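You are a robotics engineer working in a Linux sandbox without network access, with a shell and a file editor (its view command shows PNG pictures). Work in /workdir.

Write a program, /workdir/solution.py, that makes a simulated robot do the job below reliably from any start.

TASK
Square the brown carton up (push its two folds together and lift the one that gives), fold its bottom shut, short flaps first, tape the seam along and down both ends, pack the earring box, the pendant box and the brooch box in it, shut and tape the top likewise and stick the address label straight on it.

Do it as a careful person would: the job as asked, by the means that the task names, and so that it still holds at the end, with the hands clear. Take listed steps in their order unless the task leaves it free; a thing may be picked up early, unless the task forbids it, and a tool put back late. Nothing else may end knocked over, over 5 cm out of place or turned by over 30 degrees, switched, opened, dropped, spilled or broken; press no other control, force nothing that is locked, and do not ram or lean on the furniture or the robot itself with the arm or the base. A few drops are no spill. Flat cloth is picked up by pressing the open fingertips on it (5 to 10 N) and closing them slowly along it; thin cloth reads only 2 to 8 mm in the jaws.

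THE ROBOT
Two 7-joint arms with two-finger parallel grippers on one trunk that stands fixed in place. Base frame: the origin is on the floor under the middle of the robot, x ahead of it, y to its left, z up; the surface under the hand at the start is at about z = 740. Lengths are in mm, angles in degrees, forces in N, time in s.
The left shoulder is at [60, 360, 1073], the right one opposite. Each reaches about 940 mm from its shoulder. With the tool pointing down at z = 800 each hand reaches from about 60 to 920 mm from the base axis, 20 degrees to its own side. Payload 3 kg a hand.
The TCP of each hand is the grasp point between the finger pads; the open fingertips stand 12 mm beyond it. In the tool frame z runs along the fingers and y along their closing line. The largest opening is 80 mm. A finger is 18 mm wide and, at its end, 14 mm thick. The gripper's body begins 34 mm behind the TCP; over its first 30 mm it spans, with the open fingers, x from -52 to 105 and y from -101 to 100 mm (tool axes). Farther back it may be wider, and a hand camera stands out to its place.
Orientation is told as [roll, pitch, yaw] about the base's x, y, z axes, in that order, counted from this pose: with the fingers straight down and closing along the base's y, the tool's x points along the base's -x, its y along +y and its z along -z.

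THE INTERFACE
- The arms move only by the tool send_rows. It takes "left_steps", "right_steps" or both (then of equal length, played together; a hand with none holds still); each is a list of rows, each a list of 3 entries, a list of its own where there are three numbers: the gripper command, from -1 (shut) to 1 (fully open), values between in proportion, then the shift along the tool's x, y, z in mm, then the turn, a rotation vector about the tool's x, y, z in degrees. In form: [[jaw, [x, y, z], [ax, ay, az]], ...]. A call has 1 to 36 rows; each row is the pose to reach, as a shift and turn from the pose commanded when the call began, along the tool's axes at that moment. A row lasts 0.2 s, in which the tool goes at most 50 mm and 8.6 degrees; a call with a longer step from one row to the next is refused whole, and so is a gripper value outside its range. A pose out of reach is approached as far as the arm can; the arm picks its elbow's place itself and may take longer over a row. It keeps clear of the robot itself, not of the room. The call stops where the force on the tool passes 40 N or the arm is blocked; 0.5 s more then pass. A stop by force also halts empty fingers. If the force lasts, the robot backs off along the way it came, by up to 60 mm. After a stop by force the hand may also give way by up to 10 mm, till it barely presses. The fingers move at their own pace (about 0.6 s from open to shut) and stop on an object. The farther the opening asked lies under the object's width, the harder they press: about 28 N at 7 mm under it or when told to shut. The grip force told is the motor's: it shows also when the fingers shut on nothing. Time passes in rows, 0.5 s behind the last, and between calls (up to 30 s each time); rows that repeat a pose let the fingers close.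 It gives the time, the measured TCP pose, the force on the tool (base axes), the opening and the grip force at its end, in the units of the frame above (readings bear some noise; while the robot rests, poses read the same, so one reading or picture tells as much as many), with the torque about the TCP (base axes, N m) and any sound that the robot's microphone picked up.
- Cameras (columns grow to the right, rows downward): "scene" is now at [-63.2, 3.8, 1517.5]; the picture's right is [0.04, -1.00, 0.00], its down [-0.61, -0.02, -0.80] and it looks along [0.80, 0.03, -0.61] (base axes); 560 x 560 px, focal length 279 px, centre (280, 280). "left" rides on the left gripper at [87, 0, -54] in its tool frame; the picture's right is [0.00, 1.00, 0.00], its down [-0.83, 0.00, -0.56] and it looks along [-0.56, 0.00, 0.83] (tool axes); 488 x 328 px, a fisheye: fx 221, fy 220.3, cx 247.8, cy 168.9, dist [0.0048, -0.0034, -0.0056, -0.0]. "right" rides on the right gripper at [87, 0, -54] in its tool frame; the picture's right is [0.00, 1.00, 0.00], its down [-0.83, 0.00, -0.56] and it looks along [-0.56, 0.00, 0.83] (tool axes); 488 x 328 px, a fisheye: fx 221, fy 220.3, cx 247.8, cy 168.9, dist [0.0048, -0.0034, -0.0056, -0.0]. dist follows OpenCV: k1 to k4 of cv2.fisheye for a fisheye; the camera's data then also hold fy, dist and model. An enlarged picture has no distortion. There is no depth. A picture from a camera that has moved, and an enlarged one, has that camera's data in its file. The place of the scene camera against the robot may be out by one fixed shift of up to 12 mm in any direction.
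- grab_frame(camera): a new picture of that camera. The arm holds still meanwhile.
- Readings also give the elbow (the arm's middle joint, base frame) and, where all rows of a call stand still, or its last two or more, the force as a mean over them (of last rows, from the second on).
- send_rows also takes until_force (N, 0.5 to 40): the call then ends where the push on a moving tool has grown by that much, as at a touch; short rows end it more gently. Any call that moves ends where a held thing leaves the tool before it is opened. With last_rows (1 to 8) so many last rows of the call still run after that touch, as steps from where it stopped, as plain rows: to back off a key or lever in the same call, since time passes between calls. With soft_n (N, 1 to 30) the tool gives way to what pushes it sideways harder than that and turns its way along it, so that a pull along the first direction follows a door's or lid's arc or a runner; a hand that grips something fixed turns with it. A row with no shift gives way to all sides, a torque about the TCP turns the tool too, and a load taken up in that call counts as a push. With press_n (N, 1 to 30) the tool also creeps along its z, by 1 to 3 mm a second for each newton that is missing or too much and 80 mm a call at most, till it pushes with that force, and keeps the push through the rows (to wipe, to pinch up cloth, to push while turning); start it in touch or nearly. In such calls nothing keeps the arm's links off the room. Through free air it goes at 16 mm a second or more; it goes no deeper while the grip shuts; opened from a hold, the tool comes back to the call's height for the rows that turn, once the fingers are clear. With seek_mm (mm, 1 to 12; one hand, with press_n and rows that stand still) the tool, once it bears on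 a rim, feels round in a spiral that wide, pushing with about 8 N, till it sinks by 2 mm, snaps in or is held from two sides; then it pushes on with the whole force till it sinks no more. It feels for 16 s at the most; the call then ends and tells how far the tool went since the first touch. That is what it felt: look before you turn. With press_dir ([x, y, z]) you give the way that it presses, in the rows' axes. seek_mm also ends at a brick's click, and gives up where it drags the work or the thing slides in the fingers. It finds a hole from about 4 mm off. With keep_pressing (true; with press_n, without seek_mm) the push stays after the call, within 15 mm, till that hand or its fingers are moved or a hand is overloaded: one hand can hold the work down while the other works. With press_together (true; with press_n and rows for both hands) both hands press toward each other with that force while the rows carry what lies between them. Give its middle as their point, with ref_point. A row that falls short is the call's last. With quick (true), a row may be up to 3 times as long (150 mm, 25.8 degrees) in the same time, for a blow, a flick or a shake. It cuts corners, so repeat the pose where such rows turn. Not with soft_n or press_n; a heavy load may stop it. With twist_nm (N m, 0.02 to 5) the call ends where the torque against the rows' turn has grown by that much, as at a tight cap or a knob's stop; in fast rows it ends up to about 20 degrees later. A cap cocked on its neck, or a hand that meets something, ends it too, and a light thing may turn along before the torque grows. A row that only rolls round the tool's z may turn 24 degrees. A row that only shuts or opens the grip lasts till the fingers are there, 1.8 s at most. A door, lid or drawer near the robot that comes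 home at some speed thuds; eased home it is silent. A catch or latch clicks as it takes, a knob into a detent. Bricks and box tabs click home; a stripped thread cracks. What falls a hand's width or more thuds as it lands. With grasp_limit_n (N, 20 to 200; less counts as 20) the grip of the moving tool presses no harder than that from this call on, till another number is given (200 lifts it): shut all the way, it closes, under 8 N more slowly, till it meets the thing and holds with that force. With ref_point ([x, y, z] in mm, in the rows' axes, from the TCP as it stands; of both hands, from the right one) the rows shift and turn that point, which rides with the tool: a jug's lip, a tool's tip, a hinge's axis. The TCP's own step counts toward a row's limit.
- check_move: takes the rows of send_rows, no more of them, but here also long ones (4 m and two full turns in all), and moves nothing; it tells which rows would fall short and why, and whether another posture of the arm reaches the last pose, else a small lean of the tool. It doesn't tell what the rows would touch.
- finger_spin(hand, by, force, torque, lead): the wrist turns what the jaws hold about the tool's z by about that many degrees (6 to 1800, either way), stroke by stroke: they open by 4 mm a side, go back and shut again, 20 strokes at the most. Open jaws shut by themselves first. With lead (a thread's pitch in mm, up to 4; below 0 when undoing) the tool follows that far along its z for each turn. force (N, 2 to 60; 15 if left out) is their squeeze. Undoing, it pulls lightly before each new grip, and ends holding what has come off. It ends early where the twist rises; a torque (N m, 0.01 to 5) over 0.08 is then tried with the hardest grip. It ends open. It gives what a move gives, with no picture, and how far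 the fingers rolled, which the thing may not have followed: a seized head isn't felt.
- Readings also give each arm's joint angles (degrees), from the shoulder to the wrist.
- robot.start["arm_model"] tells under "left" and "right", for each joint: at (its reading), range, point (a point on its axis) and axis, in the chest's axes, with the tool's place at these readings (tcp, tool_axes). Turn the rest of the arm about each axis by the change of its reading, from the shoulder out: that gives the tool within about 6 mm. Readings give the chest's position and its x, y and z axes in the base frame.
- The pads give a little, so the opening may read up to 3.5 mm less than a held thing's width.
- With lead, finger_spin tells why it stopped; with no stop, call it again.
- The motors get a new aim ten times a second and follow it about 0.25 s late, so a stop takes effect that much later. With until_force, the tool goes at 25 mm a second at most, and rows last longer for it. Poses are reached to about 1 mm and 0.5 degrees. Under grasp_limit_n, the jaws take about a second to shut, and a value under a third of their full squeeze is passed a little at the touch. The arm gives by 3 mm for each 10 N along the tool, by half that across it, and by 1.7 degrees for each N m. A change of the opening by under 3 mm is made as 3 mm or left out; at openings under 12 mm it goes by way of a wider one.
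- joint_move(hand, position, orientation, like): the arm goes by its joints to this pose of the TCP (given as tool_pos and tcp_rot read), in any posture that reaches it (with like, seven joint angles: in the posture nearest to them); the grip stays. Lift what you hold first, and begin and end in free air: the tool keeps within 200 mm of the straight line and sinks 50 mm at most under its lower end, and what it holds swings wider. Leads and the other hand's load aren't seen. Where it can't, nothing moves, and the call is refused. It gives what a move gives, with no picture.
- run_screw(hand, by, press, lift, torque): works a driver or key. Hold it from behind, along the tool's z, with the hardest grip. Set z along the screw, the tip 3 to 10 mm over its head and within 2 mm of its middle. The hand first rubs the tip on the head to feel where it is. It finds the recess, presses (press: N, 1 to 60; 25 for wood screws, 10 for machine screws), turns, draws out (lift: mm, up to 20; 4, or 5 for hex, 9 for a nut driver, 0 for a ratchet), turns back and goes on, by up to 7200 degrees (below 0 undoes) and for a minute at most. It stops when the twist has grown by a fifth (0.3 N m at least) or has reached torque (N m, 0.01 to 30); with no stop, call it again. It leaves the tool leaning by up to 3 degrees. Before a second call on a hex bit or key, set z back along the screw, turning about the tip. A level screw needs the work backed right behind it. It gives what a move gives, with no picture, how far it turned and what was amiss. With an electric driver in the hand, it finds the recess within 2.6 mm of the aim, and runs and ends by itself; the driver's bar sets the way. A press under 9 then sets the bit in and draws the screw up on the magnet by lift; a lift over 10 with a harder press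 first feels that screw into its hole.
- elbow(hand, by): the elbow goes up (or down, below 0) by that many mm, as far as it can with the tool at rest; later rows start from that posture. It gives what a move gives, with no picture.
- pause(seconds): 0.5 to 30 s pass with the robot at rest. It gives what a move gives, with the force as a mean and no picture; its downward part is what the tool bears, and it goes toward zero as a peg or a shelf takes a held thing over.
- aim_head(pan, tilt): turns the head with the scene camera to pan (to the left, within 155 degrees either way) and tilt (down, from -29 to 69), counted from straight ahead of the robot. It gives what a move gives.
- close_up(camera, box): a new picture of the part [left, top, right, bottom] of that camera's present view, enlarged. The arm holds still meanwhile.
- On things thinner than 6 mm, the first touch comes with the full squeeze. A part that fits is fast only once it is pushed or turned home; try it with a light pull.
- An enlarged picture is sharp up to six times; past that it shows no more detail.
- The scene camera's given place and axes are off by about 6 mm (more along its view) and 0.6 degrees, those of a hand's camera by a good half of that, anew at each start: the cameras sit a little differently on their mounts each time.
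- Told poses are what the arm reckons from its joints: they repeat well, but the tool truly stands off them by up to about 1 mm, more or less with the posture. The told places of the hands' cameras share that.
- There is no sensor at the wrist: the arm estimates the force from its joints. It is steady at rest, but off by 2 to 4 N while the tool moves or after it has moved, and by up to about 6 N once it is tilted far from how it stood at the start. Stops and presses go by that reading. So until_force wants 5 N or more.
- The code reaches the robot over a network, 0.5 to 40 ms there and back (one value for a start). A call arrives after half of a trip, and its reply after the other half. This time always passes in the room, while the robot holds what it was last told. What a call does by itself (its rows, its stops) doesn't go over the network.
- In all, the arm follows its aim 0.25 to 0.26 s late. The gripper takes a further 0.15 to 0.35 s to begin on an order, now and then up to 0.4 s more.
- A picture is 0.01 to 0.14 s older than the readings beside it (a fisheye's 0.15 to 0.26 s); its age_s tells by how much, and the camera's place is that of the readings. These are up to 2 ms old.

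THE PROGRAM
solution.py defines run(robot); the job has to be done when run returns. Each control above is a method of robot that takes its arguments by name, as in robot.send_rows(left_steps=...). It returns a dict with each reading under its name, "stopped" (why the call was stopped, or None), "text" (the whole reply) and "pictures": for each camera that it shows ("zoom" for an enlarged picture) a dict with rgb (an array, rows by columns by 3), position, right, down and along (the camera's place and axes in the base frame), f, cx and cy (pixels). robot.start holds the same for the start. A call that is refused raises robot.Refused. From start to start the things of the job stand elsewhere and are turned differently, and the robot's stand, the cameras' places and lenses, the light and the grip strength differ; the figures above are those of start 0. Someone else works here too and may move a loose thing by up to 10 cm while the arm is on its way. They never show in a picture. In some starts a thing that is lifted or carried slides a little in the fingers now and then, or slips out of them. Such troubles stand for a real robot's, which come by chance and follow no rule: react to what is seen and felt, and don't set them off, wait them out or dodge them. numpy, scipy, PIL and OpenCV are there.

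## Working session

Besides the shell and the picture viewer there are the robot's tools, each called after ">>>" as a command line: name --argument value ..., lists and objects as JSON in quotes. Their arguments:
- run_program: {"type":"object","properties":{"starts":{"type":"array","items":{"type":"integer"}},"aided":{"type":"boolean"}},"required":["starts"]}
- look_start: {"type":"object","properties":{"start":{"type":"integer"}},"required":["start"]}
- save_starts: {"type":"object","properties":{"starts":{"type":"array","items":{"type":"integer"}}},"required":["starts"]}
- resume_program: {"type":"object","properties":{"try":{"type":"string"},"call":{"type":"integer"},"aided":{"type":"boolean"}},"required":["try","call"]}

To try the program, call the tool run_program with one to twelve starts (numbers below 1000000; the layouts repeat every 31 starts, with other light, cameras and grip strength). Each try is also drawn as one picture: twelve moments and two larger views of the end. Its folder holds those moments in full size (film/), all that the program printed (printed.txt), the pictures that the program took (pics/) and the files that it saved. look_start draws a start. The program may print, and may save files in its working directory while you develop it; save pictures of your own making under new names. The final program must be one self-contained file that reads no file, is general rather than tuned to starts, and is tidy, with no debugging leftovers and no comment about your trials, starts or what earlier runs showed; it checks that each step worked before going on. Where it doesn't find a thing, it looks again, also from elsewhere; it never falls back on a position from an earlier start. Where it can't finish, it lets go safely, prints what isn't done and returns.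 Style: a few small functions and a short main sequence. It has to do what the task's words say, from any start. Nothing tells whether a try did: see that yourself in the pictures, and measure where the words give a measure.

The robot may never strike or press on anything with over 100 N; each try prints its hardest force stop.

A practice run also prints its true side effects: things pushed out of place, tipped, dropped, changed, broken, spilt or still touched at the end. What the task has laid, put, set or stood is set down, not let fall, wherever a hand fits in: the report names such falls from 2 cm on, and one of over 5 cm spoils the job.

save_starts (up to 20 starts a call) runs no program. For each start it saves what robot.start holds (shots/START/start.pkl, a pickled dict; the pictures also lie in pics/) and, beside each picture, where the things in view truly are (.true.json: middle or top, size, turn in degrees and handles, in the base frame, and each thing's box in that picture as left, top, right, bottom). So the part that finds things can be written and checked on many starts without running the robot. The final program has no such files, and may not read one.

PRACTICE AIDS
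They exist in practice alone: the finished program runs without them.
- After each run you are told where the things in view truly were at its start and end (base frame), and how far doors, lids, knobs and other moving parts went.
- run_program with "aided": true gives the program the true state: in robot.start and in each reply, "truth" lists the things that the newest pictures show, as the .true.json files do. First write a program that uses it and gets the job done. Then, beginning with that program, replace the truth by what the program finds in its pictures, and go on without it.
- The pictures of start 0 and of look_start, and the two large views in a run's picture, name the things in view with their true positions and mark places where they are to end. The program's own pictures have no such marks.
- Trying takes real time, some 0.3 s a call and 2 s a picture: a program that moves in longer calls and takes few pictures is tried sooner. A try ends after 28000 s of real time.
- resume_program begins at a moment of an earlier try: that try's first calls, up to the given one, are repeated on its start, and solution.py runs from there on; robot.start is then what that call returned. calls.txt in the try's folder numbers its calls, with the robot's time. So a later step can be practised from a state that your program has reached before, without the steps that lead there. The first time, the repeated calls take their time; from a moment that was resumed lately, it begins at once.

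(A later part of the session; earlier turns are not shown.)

View /workdir/m.png

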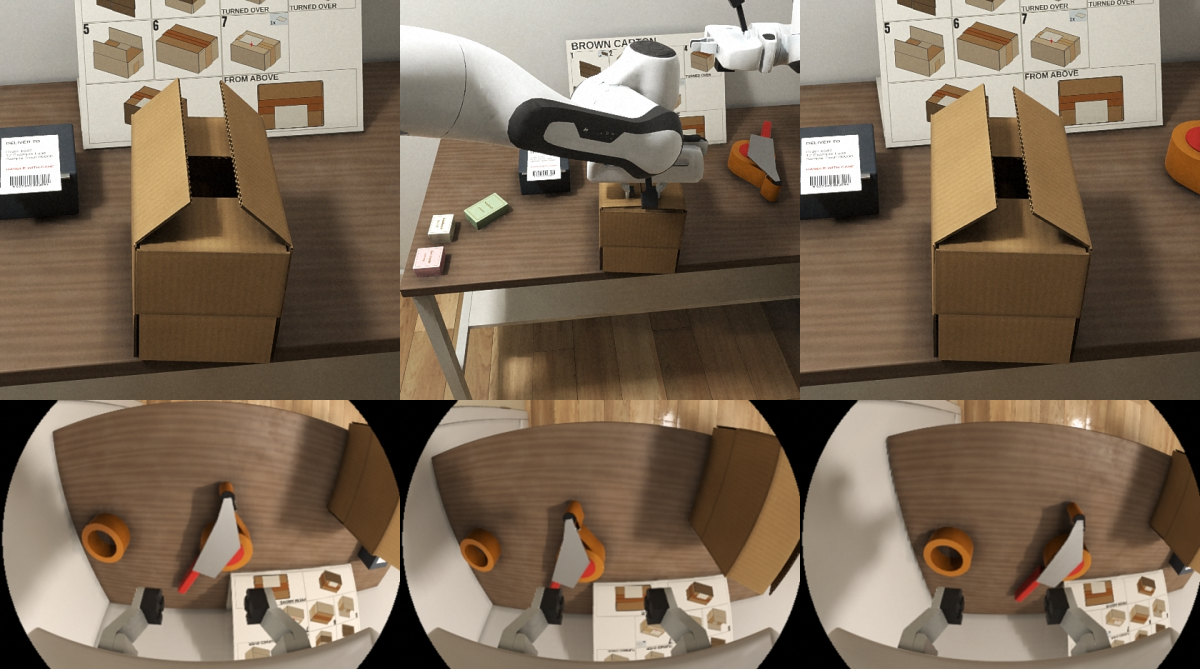

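```bash
cd /workdir; ls; cat mp.sh final.sh; wc -l dev/p*.py
```

```text
all.png
brief.py
cl.sh
dev
dev_ctx10
dev_ctx5
dev_ctx6
dev_ctx9
final.sh
jumps.py
last.sh
log.txt
m.png
m1.png
mk.sh
mont.py
mp.sh
pics
prof.py
runs
shots
solution.py
start0
summ.py
t5_1.txt
t5_2.txt
t5_3.txt
z.sh
#!/bin/bash
cd /workdir/dev; cat p0_core.py p1_see.py p2_do.py p3_box.py p4_job.py aid.py "$@" > /workdir/solution.py; python3 -c "exec(open('/workdir/solution.py').read())"
#!/bin/bash
cd /workdir/dev; cat p0_core.py p1_see.py p2_do.py p3_box.py p4_job.py > /workdir/solution.py; python3 -c "exec(open('/workdir/solution.py').read())"
  231 dev/p0_core.py
  447 dev/p1_see.py
  325 dev/p2_do.py
  225 dev/p3_box.py
  213 dev/p4_job.py
 1441 total
```

```bash
cd /workdir; cat dev/p0_core.py dev/p1_see.py
```

```text
import re
from collections import namedtuple
from contextlib import suppress
from functools import partial
from itertools import islice, permutations, product

import cv2
import numpy as np
from scipy.optimize import least_squares
from scipy.spatial.transform import Rotation

LEFT, RIGHT = 'left', 'right'
SIDE = {LEFT: 1, RIGHT: -1}
EX, EY, UP = np.eye(3)
DOWN = np.diag([-1., 1., -1.])      # tool axes at roll, pitch, yaw = 0
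EASY_JOINTS = [0, 0, 0, 130, 0, 50, 0]
TABLE = 740.

# The carton, by its inner faces, on which its creases lie.
CARD, HALF_LENGTH, HALF_WIDTH, HALF_HEIGHT, FLAP, SLOT = 3.5, 110., 75., 50.7, 76.4, 2.75
RIM_BOTTOM_UP, RIM_UPRIGHT = 917., 843.3    # height of the upper long creases
LABEL, FEEDER_TOP = (114, 76, .4), 815.
PACKING_TILT = 23
GUN_TILT = 17       # the hand's camera then backs the handle's end, so that the gun cannot sag in the fingers

Box = namedtuple('Box', 'size tint')        # the tint is counted from the table's
BOXES = {'earring box': Box((52, 52, 30), (-.01, -.2)),
         'pendant box': Box((85, 52, 28), (-.29, -.02)),
         'brooch box': Box((56, 45, 32), (-.17, -.13))}

Pose = namedtuple('Pose', 'p R jaw')        # TCP, tool axes, opening in mm
Place = namedtuple('Place', 'O X Y')        # a point and two level axes
Table = namedtuple('Table', 'front left')   # the x and the y of two edges
Grip = namedtuple('Grip', 'hand quarter tilt depth')     # a way to hold a box
Move = namedtuple('Move', 'act name grip to')            # of a box
Match = namedtuple('Match', 'samples pixels normals weight met lit')


class Failed(Exception):
    """A step did not work and could not be made good."""


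class Stopped(Failed):
    """A move or a grip went wrong; the step may be tried again."""


def check(condition, trouble):
    if not condition:
        raise Stopped(trouble)


# ---------------------------------------------------------------- geometry

def vec(*v):
    return np.array(v, float)


def sin(deg):
    return np.sin(np.radians(deg))


def cos(deg):
    return np.cos(np.radians(deg))


def unit(v):
    return np.asarray(v, float) / np.linalg.norm(v)


def heading(deg):
    return vec(cos(deg), sin(deg), 0)


def bearing(v):
    return np.degrees(np.arctan2(v[1], v[0]))


def wrap(deg, period=360):
    return (deg + period / 2) % period - period / 2


def turn(axis, deg):
    return Rotation.from_rotvec(unit(axis) * deg, degrees=True).as_matrix()


def place(x, y, yaw, z=TABLE):
    return Place(vec(x, y, z), heading(yaw), heading(yaw + 90))


def axes(fingers, camera):
    """Tool axes with the fingers along one way and the camera on the side of the other."""
    z = unit(fingers)
    x = unit(camera - (camera @ z) * z)
    return np.column_stack([x, np.cross(z, x), z])


def leaning(towards, deg):
    """The way of fingers that point down and by deg towards a level direction."""
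    return towards * sin(deg) - UP * cos(deg)


def shifted(pose, by):
    return pose._replace(p=pose.p + by)


def swing_and_twist(hand, R):
    """Lean of the tool and bearing of its camera, counted the way round that the wrist can go."""
    axis = np.cross(-UP, R[:, 2])
    swing = axis / (np.linalg.norm(axis) + 1e-9) * np.degrees(np.arccos(np.clip(-R[2, 2], -1, 1)))
    twist = bearing(Rotation.from_rotvec(-swing, degrees=True).apply(R[:, 0]))
    return np.r_[swing, SIDE[hand] * ((SIDE[hand] * twist + 60) % 360 - 60)]


def between(hand, a, b, k):
    s = swing_and_twist(hand, a.R) * (1 - k) + swing_and_twist(hand, b.R) * k
    R = Rotation.from_rotvec(s[:3], degrees=True).as_matrix() @ axes(-UP, heading(s[3]))
    return Pose(a.p + (b.p - a.p) * k, R, a.jaw + (b.jaw - a.jaw) * k)


# -------------------------------------------------------------------- arms

class Arms:
    """Moves the hands through poses given in the base frame."""

    def __init__(self, robot):
        self.robot = robot
        self.now = dict(robot.start)
        self.aim = {hand: self.measured(hand, self.width(hand)) for hand in SIDE}
        self.holding = dict.fromkeys(SIDE, False)
        self.source = {}        # where a hand took the thing that it carries
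        self.asked = {}

    def measured(self, hand, jaw):
        R = Rotation.from_euler('xyz', self.now[hand + '_tcp_rot'], degrees=True).as_matrix() @ DOWN
        return Pose(vec(*self.now[hand + '_tool_pos']), R, jaw)

    def width(self, hand):
        return self.now[hand + '_grip_width']

    def force(self, hand):
        return vec(*self.now[hand + '_contact_force'])

    def rows(self, hand, poses):
        p0, R0, _ = self.aim[hand]
        return [[float(np.clip(jaw / 40 - 1, -1, 1)), (R0.T @ (p - p0)).tolist(),
                 Rotation.from_matrix(R0.T @ R).as_rotvec(degrees=True).tolist()] for p, R, jaw in poses]

    def sample(self, ways, speed, spin):
        """Cuts the hands' ways into rows that pass their waypoints together."""
        last, paths = dict(self.aim), {hand: [] for hand in ways}
        for i in range(max(map(len, ways.values()))):
            goal = {hand: way[min(i, len(way) - 1)] for hand, way in ways.items()}
            need = max(max(np.linalg.norm(goal[h].p - last[h].p) / speed,
                           np.linalg.norm(swing_and_twist(h, goal[h].R) - swing_and_twist(h, last[h].R)) / spin,
                           abs(goal[h].jaw - last[h].jaw) / 25) for h in ways)
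            n = max(1, int(np.ceil(need - 1e-6)))
            for hand in ways:
                paths[hand] += [between(hand, last[hand], goal[hand], k / n) for k in range(1, n + 1)]
            last = goal
        return paths

    def send(self, paths, **options):
        """Makes one call; returns why it fell short, or None."""
        try:
            reply = self.robot.send_rows(**{h + '_steps': self.rows(h, path) for h, path in paths.items()}, **options)
        except self.robot.Refused as refusal:
            reply = {**self.robot.pause(seconds=.5), 'stopped': str(refusal)}
        self.now.update(reply)
        return reply['stopped'] or next((line for line in reply['text'].split('\n') if 'out of reach' in line), None)

    def attempt(self, ways, speed=35, spin=6, **options):
        """Takes each hand through its poses (mm and degrees a row); returns why it stopped, or None."""
        ways = {hand: [way] if isinstance(way, Pose) else list(way) for hand, way in ways.items()}
        paths = self.sample(ways, speed, spin)
        while any(paths.values()):
            part = {hand: path[:36] for hand, path in paths.items()}
            stopped = self.send(part, **options)
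            for hand, path in part.items():
                self.aim[hand] = self.measured(hand, path[-1].jaw) if stopped else path[-1]
            done = 36
            if stopped:
                # Card that slides out from between parted fingers was never held: go on.
                parted = re.search(r'row (\d+) \((left|right) hand\): the held thing left', stopped)
                if not parted or self.holding[parted[2]]:
                    return stopped
                done = int(parted[1]) - 1
            paths = {hand: path[done:] for hand, path in paths.items()}
        return None

    def move(self, ways, speed=35, spin=6, **options):
        stopped = self.attempt(ways, speed, spin, **options)
        if stopped:
            raise Stopped('a move was stopped: ' + stopped)

    def shift(self, hand, by, speed=20):
        self.move({hand: shifted(self.aim[hand], by)}, speed)

    def grip(self, hand, jaw):
        """Sets the opening and returns what it reads then."""
        self.aim[hand] = self.aim[hand]._replace(jaw=jaw)
        self.holding[hand] = False
        self.source.pop(hand, None)
        self.attempt({hand: [self.aim[hand]] * 4})
        self.holding[hand] = self.now[hand + '_gripper_force'] > 3
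        return self.width(hand)

    def route(self, hand, goal, height):
        """Up to a height, across, and down to the goal."""
        return [shifted(pose, UP * max(0, height - pose.p[2])) for pose in (self.aim[hand], goal)] + [goal]

    def travel(self, goals, height):
        self.move({hand: self.route(hand, goal, height) for hand, goal in goals.items()})

    def reaches(self, hand, way):
        """Whether the parked hand can go this way."""
        key = hand, np.round([np.vstack([pose.p, pose.R * 100]) for pose in way]).tobytes()
        if key not in self.asked:
            path = self.sample({hand: way}, 70, 16)[hand]
            rows = self.rows(hand, path[::-int(np.ceil(len(path) / 36))][::-1])
            self.asked[key] = 'every row is in reach' in self.robot.check_move(**{hand + '_steps': rows})['text']
        return self.asked[key]

    def park(self, *hands):
        """Clear of the work and of the head's view of it, with the elbows up."""
        goals = {hand: Pose(vec(480, SIDE[hand] * 500, 1040), DOWN, 80) for hand in hands or SIDE}
        self.travel(goals, 1000)
        for hand, goal in goals.items():
            twisted = np.abs(np.subtract(self.now[hand + '_joint angles'], EASY_JOINTS)).max() > 45
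            if twisted or np.linalg.norm(self.measured(hand, 80).p - goal.p) > 2.5:
                self.now.update(self.robot.joint_move(hand=hand, position=goal.p.tolist(),
                                                      orientation=[0, 0, 0], like=EASY_JOINTS))


# ------------------------------------------------------------------ shapes

def block(centre, half, R=np.eye(3)):
    """A cuboid as one array: its three axes, its middle and its half sizes."""
    return np.vstack([np.transpose(R), centre, half])


def moved(blocks, R, to):
    blocks = np.array(blocks)
    blocks[:, :4] = blocks[:, :4] @ R.T
    blocks[:, 3] += to
    return blocks


def within(blocks, points):
    """Each point in the axes of each block."""
    return np.einsum('bij,pbj->pbi', blocks[:, :3], points[:, None] - blocks[:, 3])


def distance(blocks, points):
    """From each point to each block, below 0 inside."""
    beyond = np.abs(within(blocks, points)) - blocks[:, 4]
    return np.linalg.norm(np.maximum(beyond, 0), axis=2) + np.minimum(beyond.max(axis=2), 0)


def hidden(blocks, points, eye):
    """Whether a block stands between each point and the eye."""
    start = within(blocks, points)
    way = within(blocks, eye[None]) - start + 1e-9
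    ends = (np.multiply.outer([-1, 1], blocks[:, 4] - .2)[:, None] - start) / way
    enter, leave = ends.min(axis=0).max(axis=2), ends.max(axis=0).min(axis=2)
    return ((enter < leave) & (leave > 0) & (enter < 1)).any(axis=1)


def edge_samples(blocks, step):
    """Points on the free edges: the block's number, then in its axes the place, the edge's way and two faces."""
    samples, eye = [], np.eye(3)
    for n, half in enumerate(blocks[:, 4]):
        for k in np.flatnonzero(half > 10):
            spots = np.linspace(-1, 1, max(3, int(2 * half[k] / step))) * (1 - 4 / half[k])
            samples += [[[n] * 3, np.roll([t, a, b], k) * half, eye[k], eye[k - 2] * a, eye[k - 1] * b]
                        for a, b, t in product((-1, 1), (-1, 1), spots)]
    samples = np.array(samples)
    return samples[(distance(blocks, on_blocks(blocks, samples)[0]) < .8).sum(axis=1) == 1]


def on_blocks(blocks, samples):
    """The samples' places, ways and faces in the base frame."""
    own = blocks[samples[:, 0, 0].astype(int)]
    points, *ways = np.einsum('pki,pij->kpj', samples[:, 1:], own[:, :3])
    return points + own[:, 3], *ways


def sleeve(angle, upper, lower):
    """Walls and flaps of the carton about its middle, the seam along x and the flaps' angles from open."""
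    side = heading(angle) * 2 * HALF_WIDTH
    corners = [vec(-HALF_LENGTH, -HALF_WIDTH, 0), vec(HALF_LENGTH, -HALF_WIDTH, 0)]
    corners += [corners[1] + side, corners[0] + side, corners[0]]
    blocks = []
    for n, (p, q) in enumerate(zip(corners, corners[1:])):
        along, half = unit(q - p), np.linalg.norm(q - p) / 2
        out, height = np.cross(along, UP), HALF_HEIGHT - 3.9 * (n % 2)
        middle = (p + q + out * CARD) / 2
        blocks.append(block(middle, (half, CARD / 2, height), np.c_[along, out, UP]))
        for end, fold in ((UP, upper[n]), (-UP, lower)):
            way = end * cos(fold) - out * sin(fold)
            blocks.append(block(middle + end * height + way * FLAP / 2, (half - SLOT, CARD / 2, FLAP / 2),
                                np.c_[along, np.cross(way, along), way]))
    return blocks


def lying_shape(x, y, yaw, angle=2):
    O, X, Y = place(x, y, yaw)
    return moved(sleeve(angle, [0] * 4, 0), np.c_[X, UP, -Y], O + UP * (HALF_WIDTH + CARD))


def standing_shape(rim, x, y, yaw, skew, *flaps):
    """With how far it is out of square, and the angles of its four upper flaps unless they are shut."""
    blocks = sleeve(90 - skew, flaps or [90] * 4, 0 if rim == RIM_BOTTOM_UP else 90)
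    return moved(blocks, turn(UP, yaw), vec(x, y, rim - HALF_HEIGHT) - heading(yaw) * HALF_WIDTH * sin(skew))


def carton_shape(carton, angles):
    (x, y, z), yaw = carton.O, bearing(carton.X)
    return lying_shape(x, y, yaw, *angles) if z == TABLE else standing_shape(z, x, y, yaw, 0, *angles)


def cuboid_shape(size, top, x, y, yaw):
    return block(vec(x, y, top - size[2] / 2), np.divide(size, 2), turn(UP, yaw))[None]


def hand_shape(pose):
    fingers = [block((0, s * (pose.jaw / 2 + half), z), (9, half, length))
               for s in (-1, 1) for half, z, length in ((7, -2, 14), (12, -25, 9))]
    body = [block((0, 0, -49), (22, 101, 15)), block((0, 0, -82), (31, 101, 18)),
            block((-41, 0, -61), (11, 25, 19)), block((62, 0, -66), (43, 14, 18)), block((0, 0, -180), (48, 48, 80))]
    return moved(fingers + body, pose.R, pose.p)


# ----------------------------------------------------------------- cameras

class View:
    """A picture, with the error of its camera's mount (mm and degrees, in the mount's axes)."""

    def __init__(self, picture, error, hand=None):
        self.picture, self.error, self.maps = picture, error, {}
        self.eye = vec(*picture['position'])
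        self.mount = hand.R if hand else np.eye(3)
        self.screen = hand_shape(hand)[:5] + np.outer([0, 0, 0, 0, 1], [2, 2, 2]) if hand else None
        self.rgb = picture['rgb'].astype(np.float32)
        tone = cv2.GaussianBlur(np.log(self.rgb + 20), (0, 0), .9)
        self.slopes = [cv2.Sobel(tone, cv2.CV_32F, 1 - k, k) / 8 for k in (0, 1)]

    def project(self, points, error=None):
        error, pic = self.error if error is None else error, self.picture
        twist = Rotation.from_rotvec(self.mount @ error[3:], degrees=True).as_matrix()
        seen = (points - self.eye - self.mount @ error[:3]) @ twist @ np.c_[pic['right'], pic['down'], pic['along']]
        off = np.hypot(seen[..., 0], seen[..., 1]) + 1e-9
        if pic.get('model') == 'fisheye':
            angle = np.arctan2(off, seen[..., 2])
            radius = angle * np.polyval([*pic['dist'][::-1], 1], np.minimum(angle, 1.4) ** 2)
        else:
            radius = off / np.maximum(seen[..., 2], 1)
< truncated lines 357-410 >
...nge in changes:
            tried = pose + np.eye(len(pose))[index] * change
            blocks = shape(*tried)
            samples, _, normals, lit = self.visible(blocks, edge_samples(blocks, 14))
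            pixels = self.project(on_blocks(blocks, samples)[0] + grid[:, None]).round().astype(int)
            u, v = np.clip(pixels, 0, np.subtract(self.rgb.shape[1::-1], 1)).transpose(2, 0, 1)
            way = np.round(bearing(normals.T) / 15).astype(int) % 24
            strength = np.maximum(maps[way, v, u] * (lit >= 0), maps[way - 12, v, u] * (lit <= 0))
            score = (strength - .3) @ (1 + abs(lit))
            if score.max() > best[0]:
                best = score.max(), np.r_[tried[:2] + grid[score.argmax(), :2], tried[2:]]
        return best[1]

    def match(self, blocks, reach):
        """Pairs each visible edge sample with the likeliest edge of the picture within reach mm."""
        samples, pixels, normals, lit = self.visible(blocks, edge_samples(blocks, 7))
        if not len(samples):
            return Match(samples, pixels, normals, lit, lit, lit)
        span = max(2., reach * self.scale(blocks[0, 3]))
        offsets = np.arange(-span, span + .1, .25)
        line = pixels[:, None] + normals[:, None] * offsets[:, None]
        tangents = (normals[:, ::-1] * [1, -1])[:, None]
        strength = np.mean([self.edge_strength(line + tangents * k, normals, lit) for k in (-2, 0, 2)], axis=0)
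        strength = cv2.GaussianBlur(strength, (7, 1), 0)
        peaks = np.zeros_like(strength)
        peaks[:, 1:-1] = strength[:, 1:-1] * (strength[:, 1:-1] >= np.maximum(strength[:, :-2], strength[:, 2:]))
        pick = np.arange(len(samples)), (peaks * np.exp(-(offsets / span) ** 2)).argmax(axis=1)
        off = offsets[pick[1]] / span
        return Match(samples, line[pick], normals, peaks[pick] * (1 + abs(lit)) / np.sqrt(1 + (2.5 * off) ** 2),
                     (peaks[pick] > .25) & (abs(off) < .7), lit != 0)


def refine(shape, pose, views, errors=(), tops=1):
    """Fits a shape's pose, and the given camera errors, to the views' edges.

    Also gives the share of edges that are met, in which those of lit tops count tops times.
    """
    n, first = len(pose), np.concatenate([pose, *errors])
    usual = np.r_[pose, np.zeros(6 * len(errors))]
    spread = np.r_[[20, 20, 10], [6] * (n - 3), [6, 6, 6, .4, .4, .4] * len(errors)]

    def unpack(values):
        for k, error in enumerate(errors):
            error[:] = values[n + 6 * k:n + 6 * k + 6]
        return shape(*values[:n])

    def misses(values):
        blocks = unpack(values)
        return np.concatenate([(values - usual) / spread] + [
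            ((view.project(on_blocks(blocks, m.samples)[0]) - m.pixels) * m.normals).sum(axis=1) * m.weight / 2
            for view, m in zip(views, matches)])
    values = first
    for reach in (8, 8, 6, 4, 3, 2, 2):
        matches = [view.match(unpack(values), reach) for view in views]
        values = least_squares(misses, values, x_scale=spread, max_nfev=3).x
    unpack(values)
    met, worth = np.hstack([(m.met, np.where(m.lit, tops, 1)) for m in matches])
    return values[:n], met @ worth / max(worth.sum(), 20 * tops)


def tint(rgb):
    """Red over green and green over blue, which shade does not change."""
    return -np.diff(np.log(rgb + 2), axis=-1)


def peaks(image, count, least):
    """The highest places of an image, at least 30 pixels apart."""
    image, least = image.copy(), max(least, image.max() / 3)
    for _ in range(count):
        peak = np.unravel_index(image.argmax(), image.shape)
        if image[peak] > least:
            yield np.array(peak, float)
        cv2.circle(image, (int(peak[1]), int(peak[0])), 30, -9, -1)


# ------------------------------------------------------------------ seeing

class Eyes:
    """Finds things with the three cameras. The arms are parked when a search begins."""

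    def __init__(self, arms):
        self.arms, self.robot = arms, arms.robot
        self.errors = {camera: np.zeros(6) for camera in ('scene', LEFT, RIGHT)}
        self.wide = View(self.robot.start['pictures']['scene'], self.errors['scene'])
        self.table = None
        self.feeder = np.empty((0, 5, 3))

    def head(self, point, radius):
        half = radius * self.wide.scale(point)
        middle = np.clip(self.wide.project(point), half, len(self.wide.rgb) - half - 1)
        box = np.r_[middle - half, middle + half].round().astype(int).tolist()
        return View(self.robot.close_up(camera='scene', box=box)['pictures']['zoom'], self.errors['scene'])

    def hand(self, hand):
        self.arms.now.update(self.robot.pause(seconds=.5))
        picture = self.robot.grab_frame(camera=hand)['pictures'][hand]
        return View(picture, self.errors[hand], self.arms.measured(hand, self.arms.width(hand)))

    def looks(self, point, radius):
        """Views of a place: from the head, then from a free hand above it."""
        yield self.head(point, radius)
        hand = LEFT if point[1] > -100 or self.arms.holding[RIGHT] else RIGHT
        for x, y in ((540, 30), (620, 150)):
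            if not self.arms.holding[hand]:
                self.arms.travel({hand: Pose(vec(x, point[1] + SIDE[hand] * y, 1060), DOWN, 80)}, 1040)
                view = self.hand(hand)
                self.arms.park(hand)
                yield view

    def calibrate(self, flat):
        """Finds the errors of the cameras' mounts from several views of the flat carton."""
        x, y, _ = flat.O + flat.X * 75
        stations = {RIGHT: [(x - 60, y, 970, 180, 0), (x, y - 80, 970, -90, 0), (x - 30, y + 60, 930, 110, 0)],
                    LEFT: [(x - 130, max(y + 130, -90), 990, 180, 15), (x - 60, max(y + 200, -70), 970, 100, 20)]}
        views = []
        for hand, stops in stations.items():
            for *p, camera, lean in stops:
                self.arms.travel({hand: Pose(vec(*p), axes(leaning(-EY, lean), heading(camera)), 80)}, 970)
                views.append(self.hand(hand))
            self.arms.park(hand)
        views.append(self.head(vec(x, y, TABLE), 270))
        for error in self.errors.values():
            error[:] = 0
        seen = [view.search(lying_shape, vec(*flat.O[:2], bearing(flat.X)), 40, 2, (-2, 0, 2)) for view in views]
        pose = np.median(seen[:-1], axis=0)
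        self.errors['scene'][:2] = pose[:2] - seen[-1][:2]
        pose, share = refine(lying_shape, pose, views, self.errors.values())
        return share > .75 and np.ptp(seen[:-1], axis=0).max() < 25

    def lying(self, guess, last):
        """The carton on its front wall and the angle of its short walls, which was last."""
        for view in self.looks(guess.O + guess.X * 60 + UP * 40, 330):
            for reach, turns, angles in ((20, range(-4, 5, 2), range(2, 100, 3)), (150, range(-39, 40, 3), last)):
                pose = view.search(lying_shape, vec(*guess.O[:2], bearing(guess.X), 0), 20, 3, angles)
                pose = view.search(lying_shape, pose, reach, 2, turns)
                pose, share = refine(lying_shape, view.search(lying_shape, pose, 6, 3, range(-4, 5)), [view])
                if share > .6:
                    return place(*pose[:3]), pose[3:]
        raise Failed('the lying carton is not to be seen')

    def standing(self, guess, flaps):
        """The standing carton and the angles of its upper flaps, which are expected near flaps."""
        shape = partial(standing_shape, guess.O[2])
        for view in self.looks(guess.O - UP * 40, 230):
            for reach, turns, swing in ((20, range(-6, 7, 2), 20), (120, range(-90, 91, 4), 90)):
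                pose = view.search(shape, vec(*guess.O[:2], bearing(guess.X), 0, *flaps), reach, 2, turns)
                for k in range(4, len(pose)):
                    pose = view.search(shape, pose, 0, k, [a for a in range(-swing, swing + 1, 5) if pose[k] + a < 105])
                fits = [refine(shape, view.search(shape, pose, 10, 2, [change]), [view]) for change in (-3, 0, 3)]
                pose, share = max(fits, key=lambda fit: fit[1])
                if share > .55:
                    return place(*pose[:3], guess.O[2]), pose[4:]
        raise Failed('the standing carton is not to be seen')

    def tape_length(self, carton):
        """How far the tape goes down the near end, or 0 where it does not cover the whole seam."""
        O, X, Y = carton
        view, depths = self.head(O - UP * 40, 230), np.arange(10, 70, 2)

        def taped(line):
            redness = tint(view.colours(line + np.multiply.outer([-60, -9, 9, 60], Y)[:, None]))[..., 0]
            return redness[1:3].min(axis=0) - redness[[0, 3]].mean(axis=0) > .12
        if taped(O + UP * 2 + np.outer(range(-100, 101, 5), X)).mean() < .9:
            return 0
        return depths[0] + 2 * np.argmin([*taped(O + UP * 2 - X * (HALF_LENGTH + CARD) - np.outer(depths, UP)), False])

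    def find_table(self):
        """The near and the left edge of the table."""
        plan = self.head(vec(680, 150, TABLE), 400).plan(TABLE, (470, -50), (450, 570))
        tone = np.log(cv2.GaussianBlur(plan, (0, 0), 1.5) + 20)
        front = 4 + int(np.quantile((tone[8:200, :220] - tone[:192, :220]).mean(axis=2), .25, axis=1).argmax())
        steps = np.quantile(np.linalg.norm(tone[front:, 208:] - tone[front:, 200:-8], axis=2), .15, axis=0)
        self.table = Table(470 + front, 154 + int(np.argmax(steps > steps.max() / 2)))

    def cuboid(self, view, size, top, likeness, turns):
        """The x, y and yaw of a cuboid with the right edges and the right colour on its top, or None."""
        corner, shape = vec(self.table.front, -280), partial(cuboid_shape, size, top)
        wood = view.plan(TABLE, corner + (20, 280), (320, 180)).reshape(-1, 3)
        plan = cv2.GaussianBlur(view.plan(top, corner, (450, self.table.left + 262)), (0, 0), 1.5)
        like = likeness(plan, np.median(wood[wood.any(axis=1)], axis=0)).astype(np.float32)
        like[:, -1] = 0
        like = cv2.morphologyEx(like, cv2.MORPH_TOPHAT, np.ones((1, 150)))      # drops the wide placard
        inner, outer = (cv2.blur(like, (int(side),) * 2, borderType=cv2.BORDER_CONSTANT)
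                        for side in (min(size[:2]) * .7, max(size[:2]) * 2.4))
        best = .66, None
        for peak in peaks((inner - outer)[:360], 6, .12):
            pose, share = refine(shape, view.search(shape, vec(*corner + peak, 0), 20, 2, turns), [view], tops=3)
            colour = view.read(inner, (pose[:2] - corner)[None, None, ::-1])[0, 0]
            if top == FEEDER_TOP or not hidden(self.feeder, vec(*pose[:2], top)[None], view.eye)[0]:
                best = max(best, (share * min(1, 2.5 * colour), pose), key=lambda fit: fit[0])
        return best[1]

    def box(self, view, name):
        kind = BOXES[name]

        def likeness(rgb, wood):
            red, green = tint(wood) + kind.tint
            expected = np.minimum(rgb[..., 2:] * np.exp([red + green, green, 0]), 255)
            off = np.linalg.norm(tint(rgb) - tint(expected), axis=2)
            return np.exp(-(off / .11) ** 2) * (rgb[..., 1] > 1.15 * wood[1])
        return self.cuboid(view, kind.size, TABLE + kind.size[2], likeness, range(0, 180, 6))

    def boxes(self, names):
        """The x, y and yaw of each named box on the table."""
        found = {}
        for view in self.looks(vec(720, 100, TABLE), 360):
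            poses = {name: self.box(view, name) for name in names if name not in found}
            found.update({name: pose for name, pose in poses.items() if pose is not None})
            if len(found) == len(names):
                return {name: found[name] for name in names}
        raise Failed('not to be seen: ' + ', '.join(name for name in names if name not in found))

    def box_below(self, hand, name, guess):
        """A box as the hand that is about to take it sees it."""
        view, shape = self.hand(hand), lambda *at: box_shape(name, at)
        pose, share = refine(shape, view.search(shape, guess, 12, 2, range(-8, 9, 2)), [view], tops=3)
        check(share > .66, f'the {name} is no longer where it was')
        return pose

    def label(self):
        """The label on its feeder, X pointing away from the end that overhangs."""
        def likeness(rgb, wood):
            return rgb.min(axis=2) > min(1.9 * wood[1], 225)
        for view in self.looks(vec(820, 120, FEEDER_TOP), 280):
            pose = self.cuboid(view, LABEL, FEEDER_TOP, likeness, range(-48, 49, 4))
            if pose is not None:
                self.feeder = feeder_shape(place(*pose, FEEDER_TOP))
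                return place(*pose, FEEDER_TOP)
        raise Failed('the label is not to be seen')

    def label_on(self, carton):
        """The label on the carton's left flap, or None."""
        middle = carton.O + carton.Y * 35 + UP * 2
        view, shape = self.head(middle, 150), partial(cuboid_shape, LABEL, middle[2])
        pose = view.search(shape, vec(*middle[:2], bearing(carton.X)), 40, 2, range(-30, 31, 2))
        pose, share = refine(shape, pose, [view])
        return place(*pose, middle[2]) if share > .75 else None

    def gun_below(self):
        """From the right hand: where to take the lying tape gun, X pointing to its roller, or None."""
        view, corner, parts = self.hand(RIGHT), vec(480, -800), {}
        for part, z in (('handle', 785), ('hub', 798)):
            r, g, b = view.plan(z, corner, (540, 470)).transpose(2, 0, 1)
            red = ((r > 2.3 * g) & (r > 2 * b) & (r > 50)).astype(np.uint8)
            count, numbers = cv2.connectedComponents(cv2.morphologyEx(red, cv2.MORPH_OPEN, np.ones((5, 5))))
            for blob in sorted((np.argwhere(numbers == k) + corner for k in range(1, count)), key=len):
                if len(blob) > 600:
                    spread, ways = np.linalg.eigh(np.cov(blob.T))
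                    if (spread[1] > 5 * spread[0]) == (part == 'handle'):
                        parts[part] = vec(*blob.mean(axis=0), 0), vec(*ways[:, 1], 0)
        if len(parts) < 2:
            return None
        (middle, along), (hub, _) = parts['handle'], parts['hub']
        along *= np.sign((hub - middle) @ along)
        return Place(middle + along * ((hub - middle) @ along - 60) + UP * 769, along, np.cross(UP, along))

    def gun(self):
        """The tape gun; the right hand ends above it."""
        for x, y in ((680, -550), (640, -450), (640, -650), (760, -500)):
            self.arms.travel({RIGHT: Pose(vec(x, y, 1020), DOWN, 52)}, 1020)
            gun = self.gun_below()
            for _ in range(4 if gun else 0):
                self.arms.move({RIGHT: Pose(vec(min(gun.O[0] + 20, 760), gun.O[1], 970), axes(-UP, -gun.X), 52)})
                last, gun = gun, self.gun_below()
                if not gun:
                    break
                if np.linalg.norm(gun.O - last.O) < 15:
                    return gun
        raise Failed('the tape gun is not to be seen')
```

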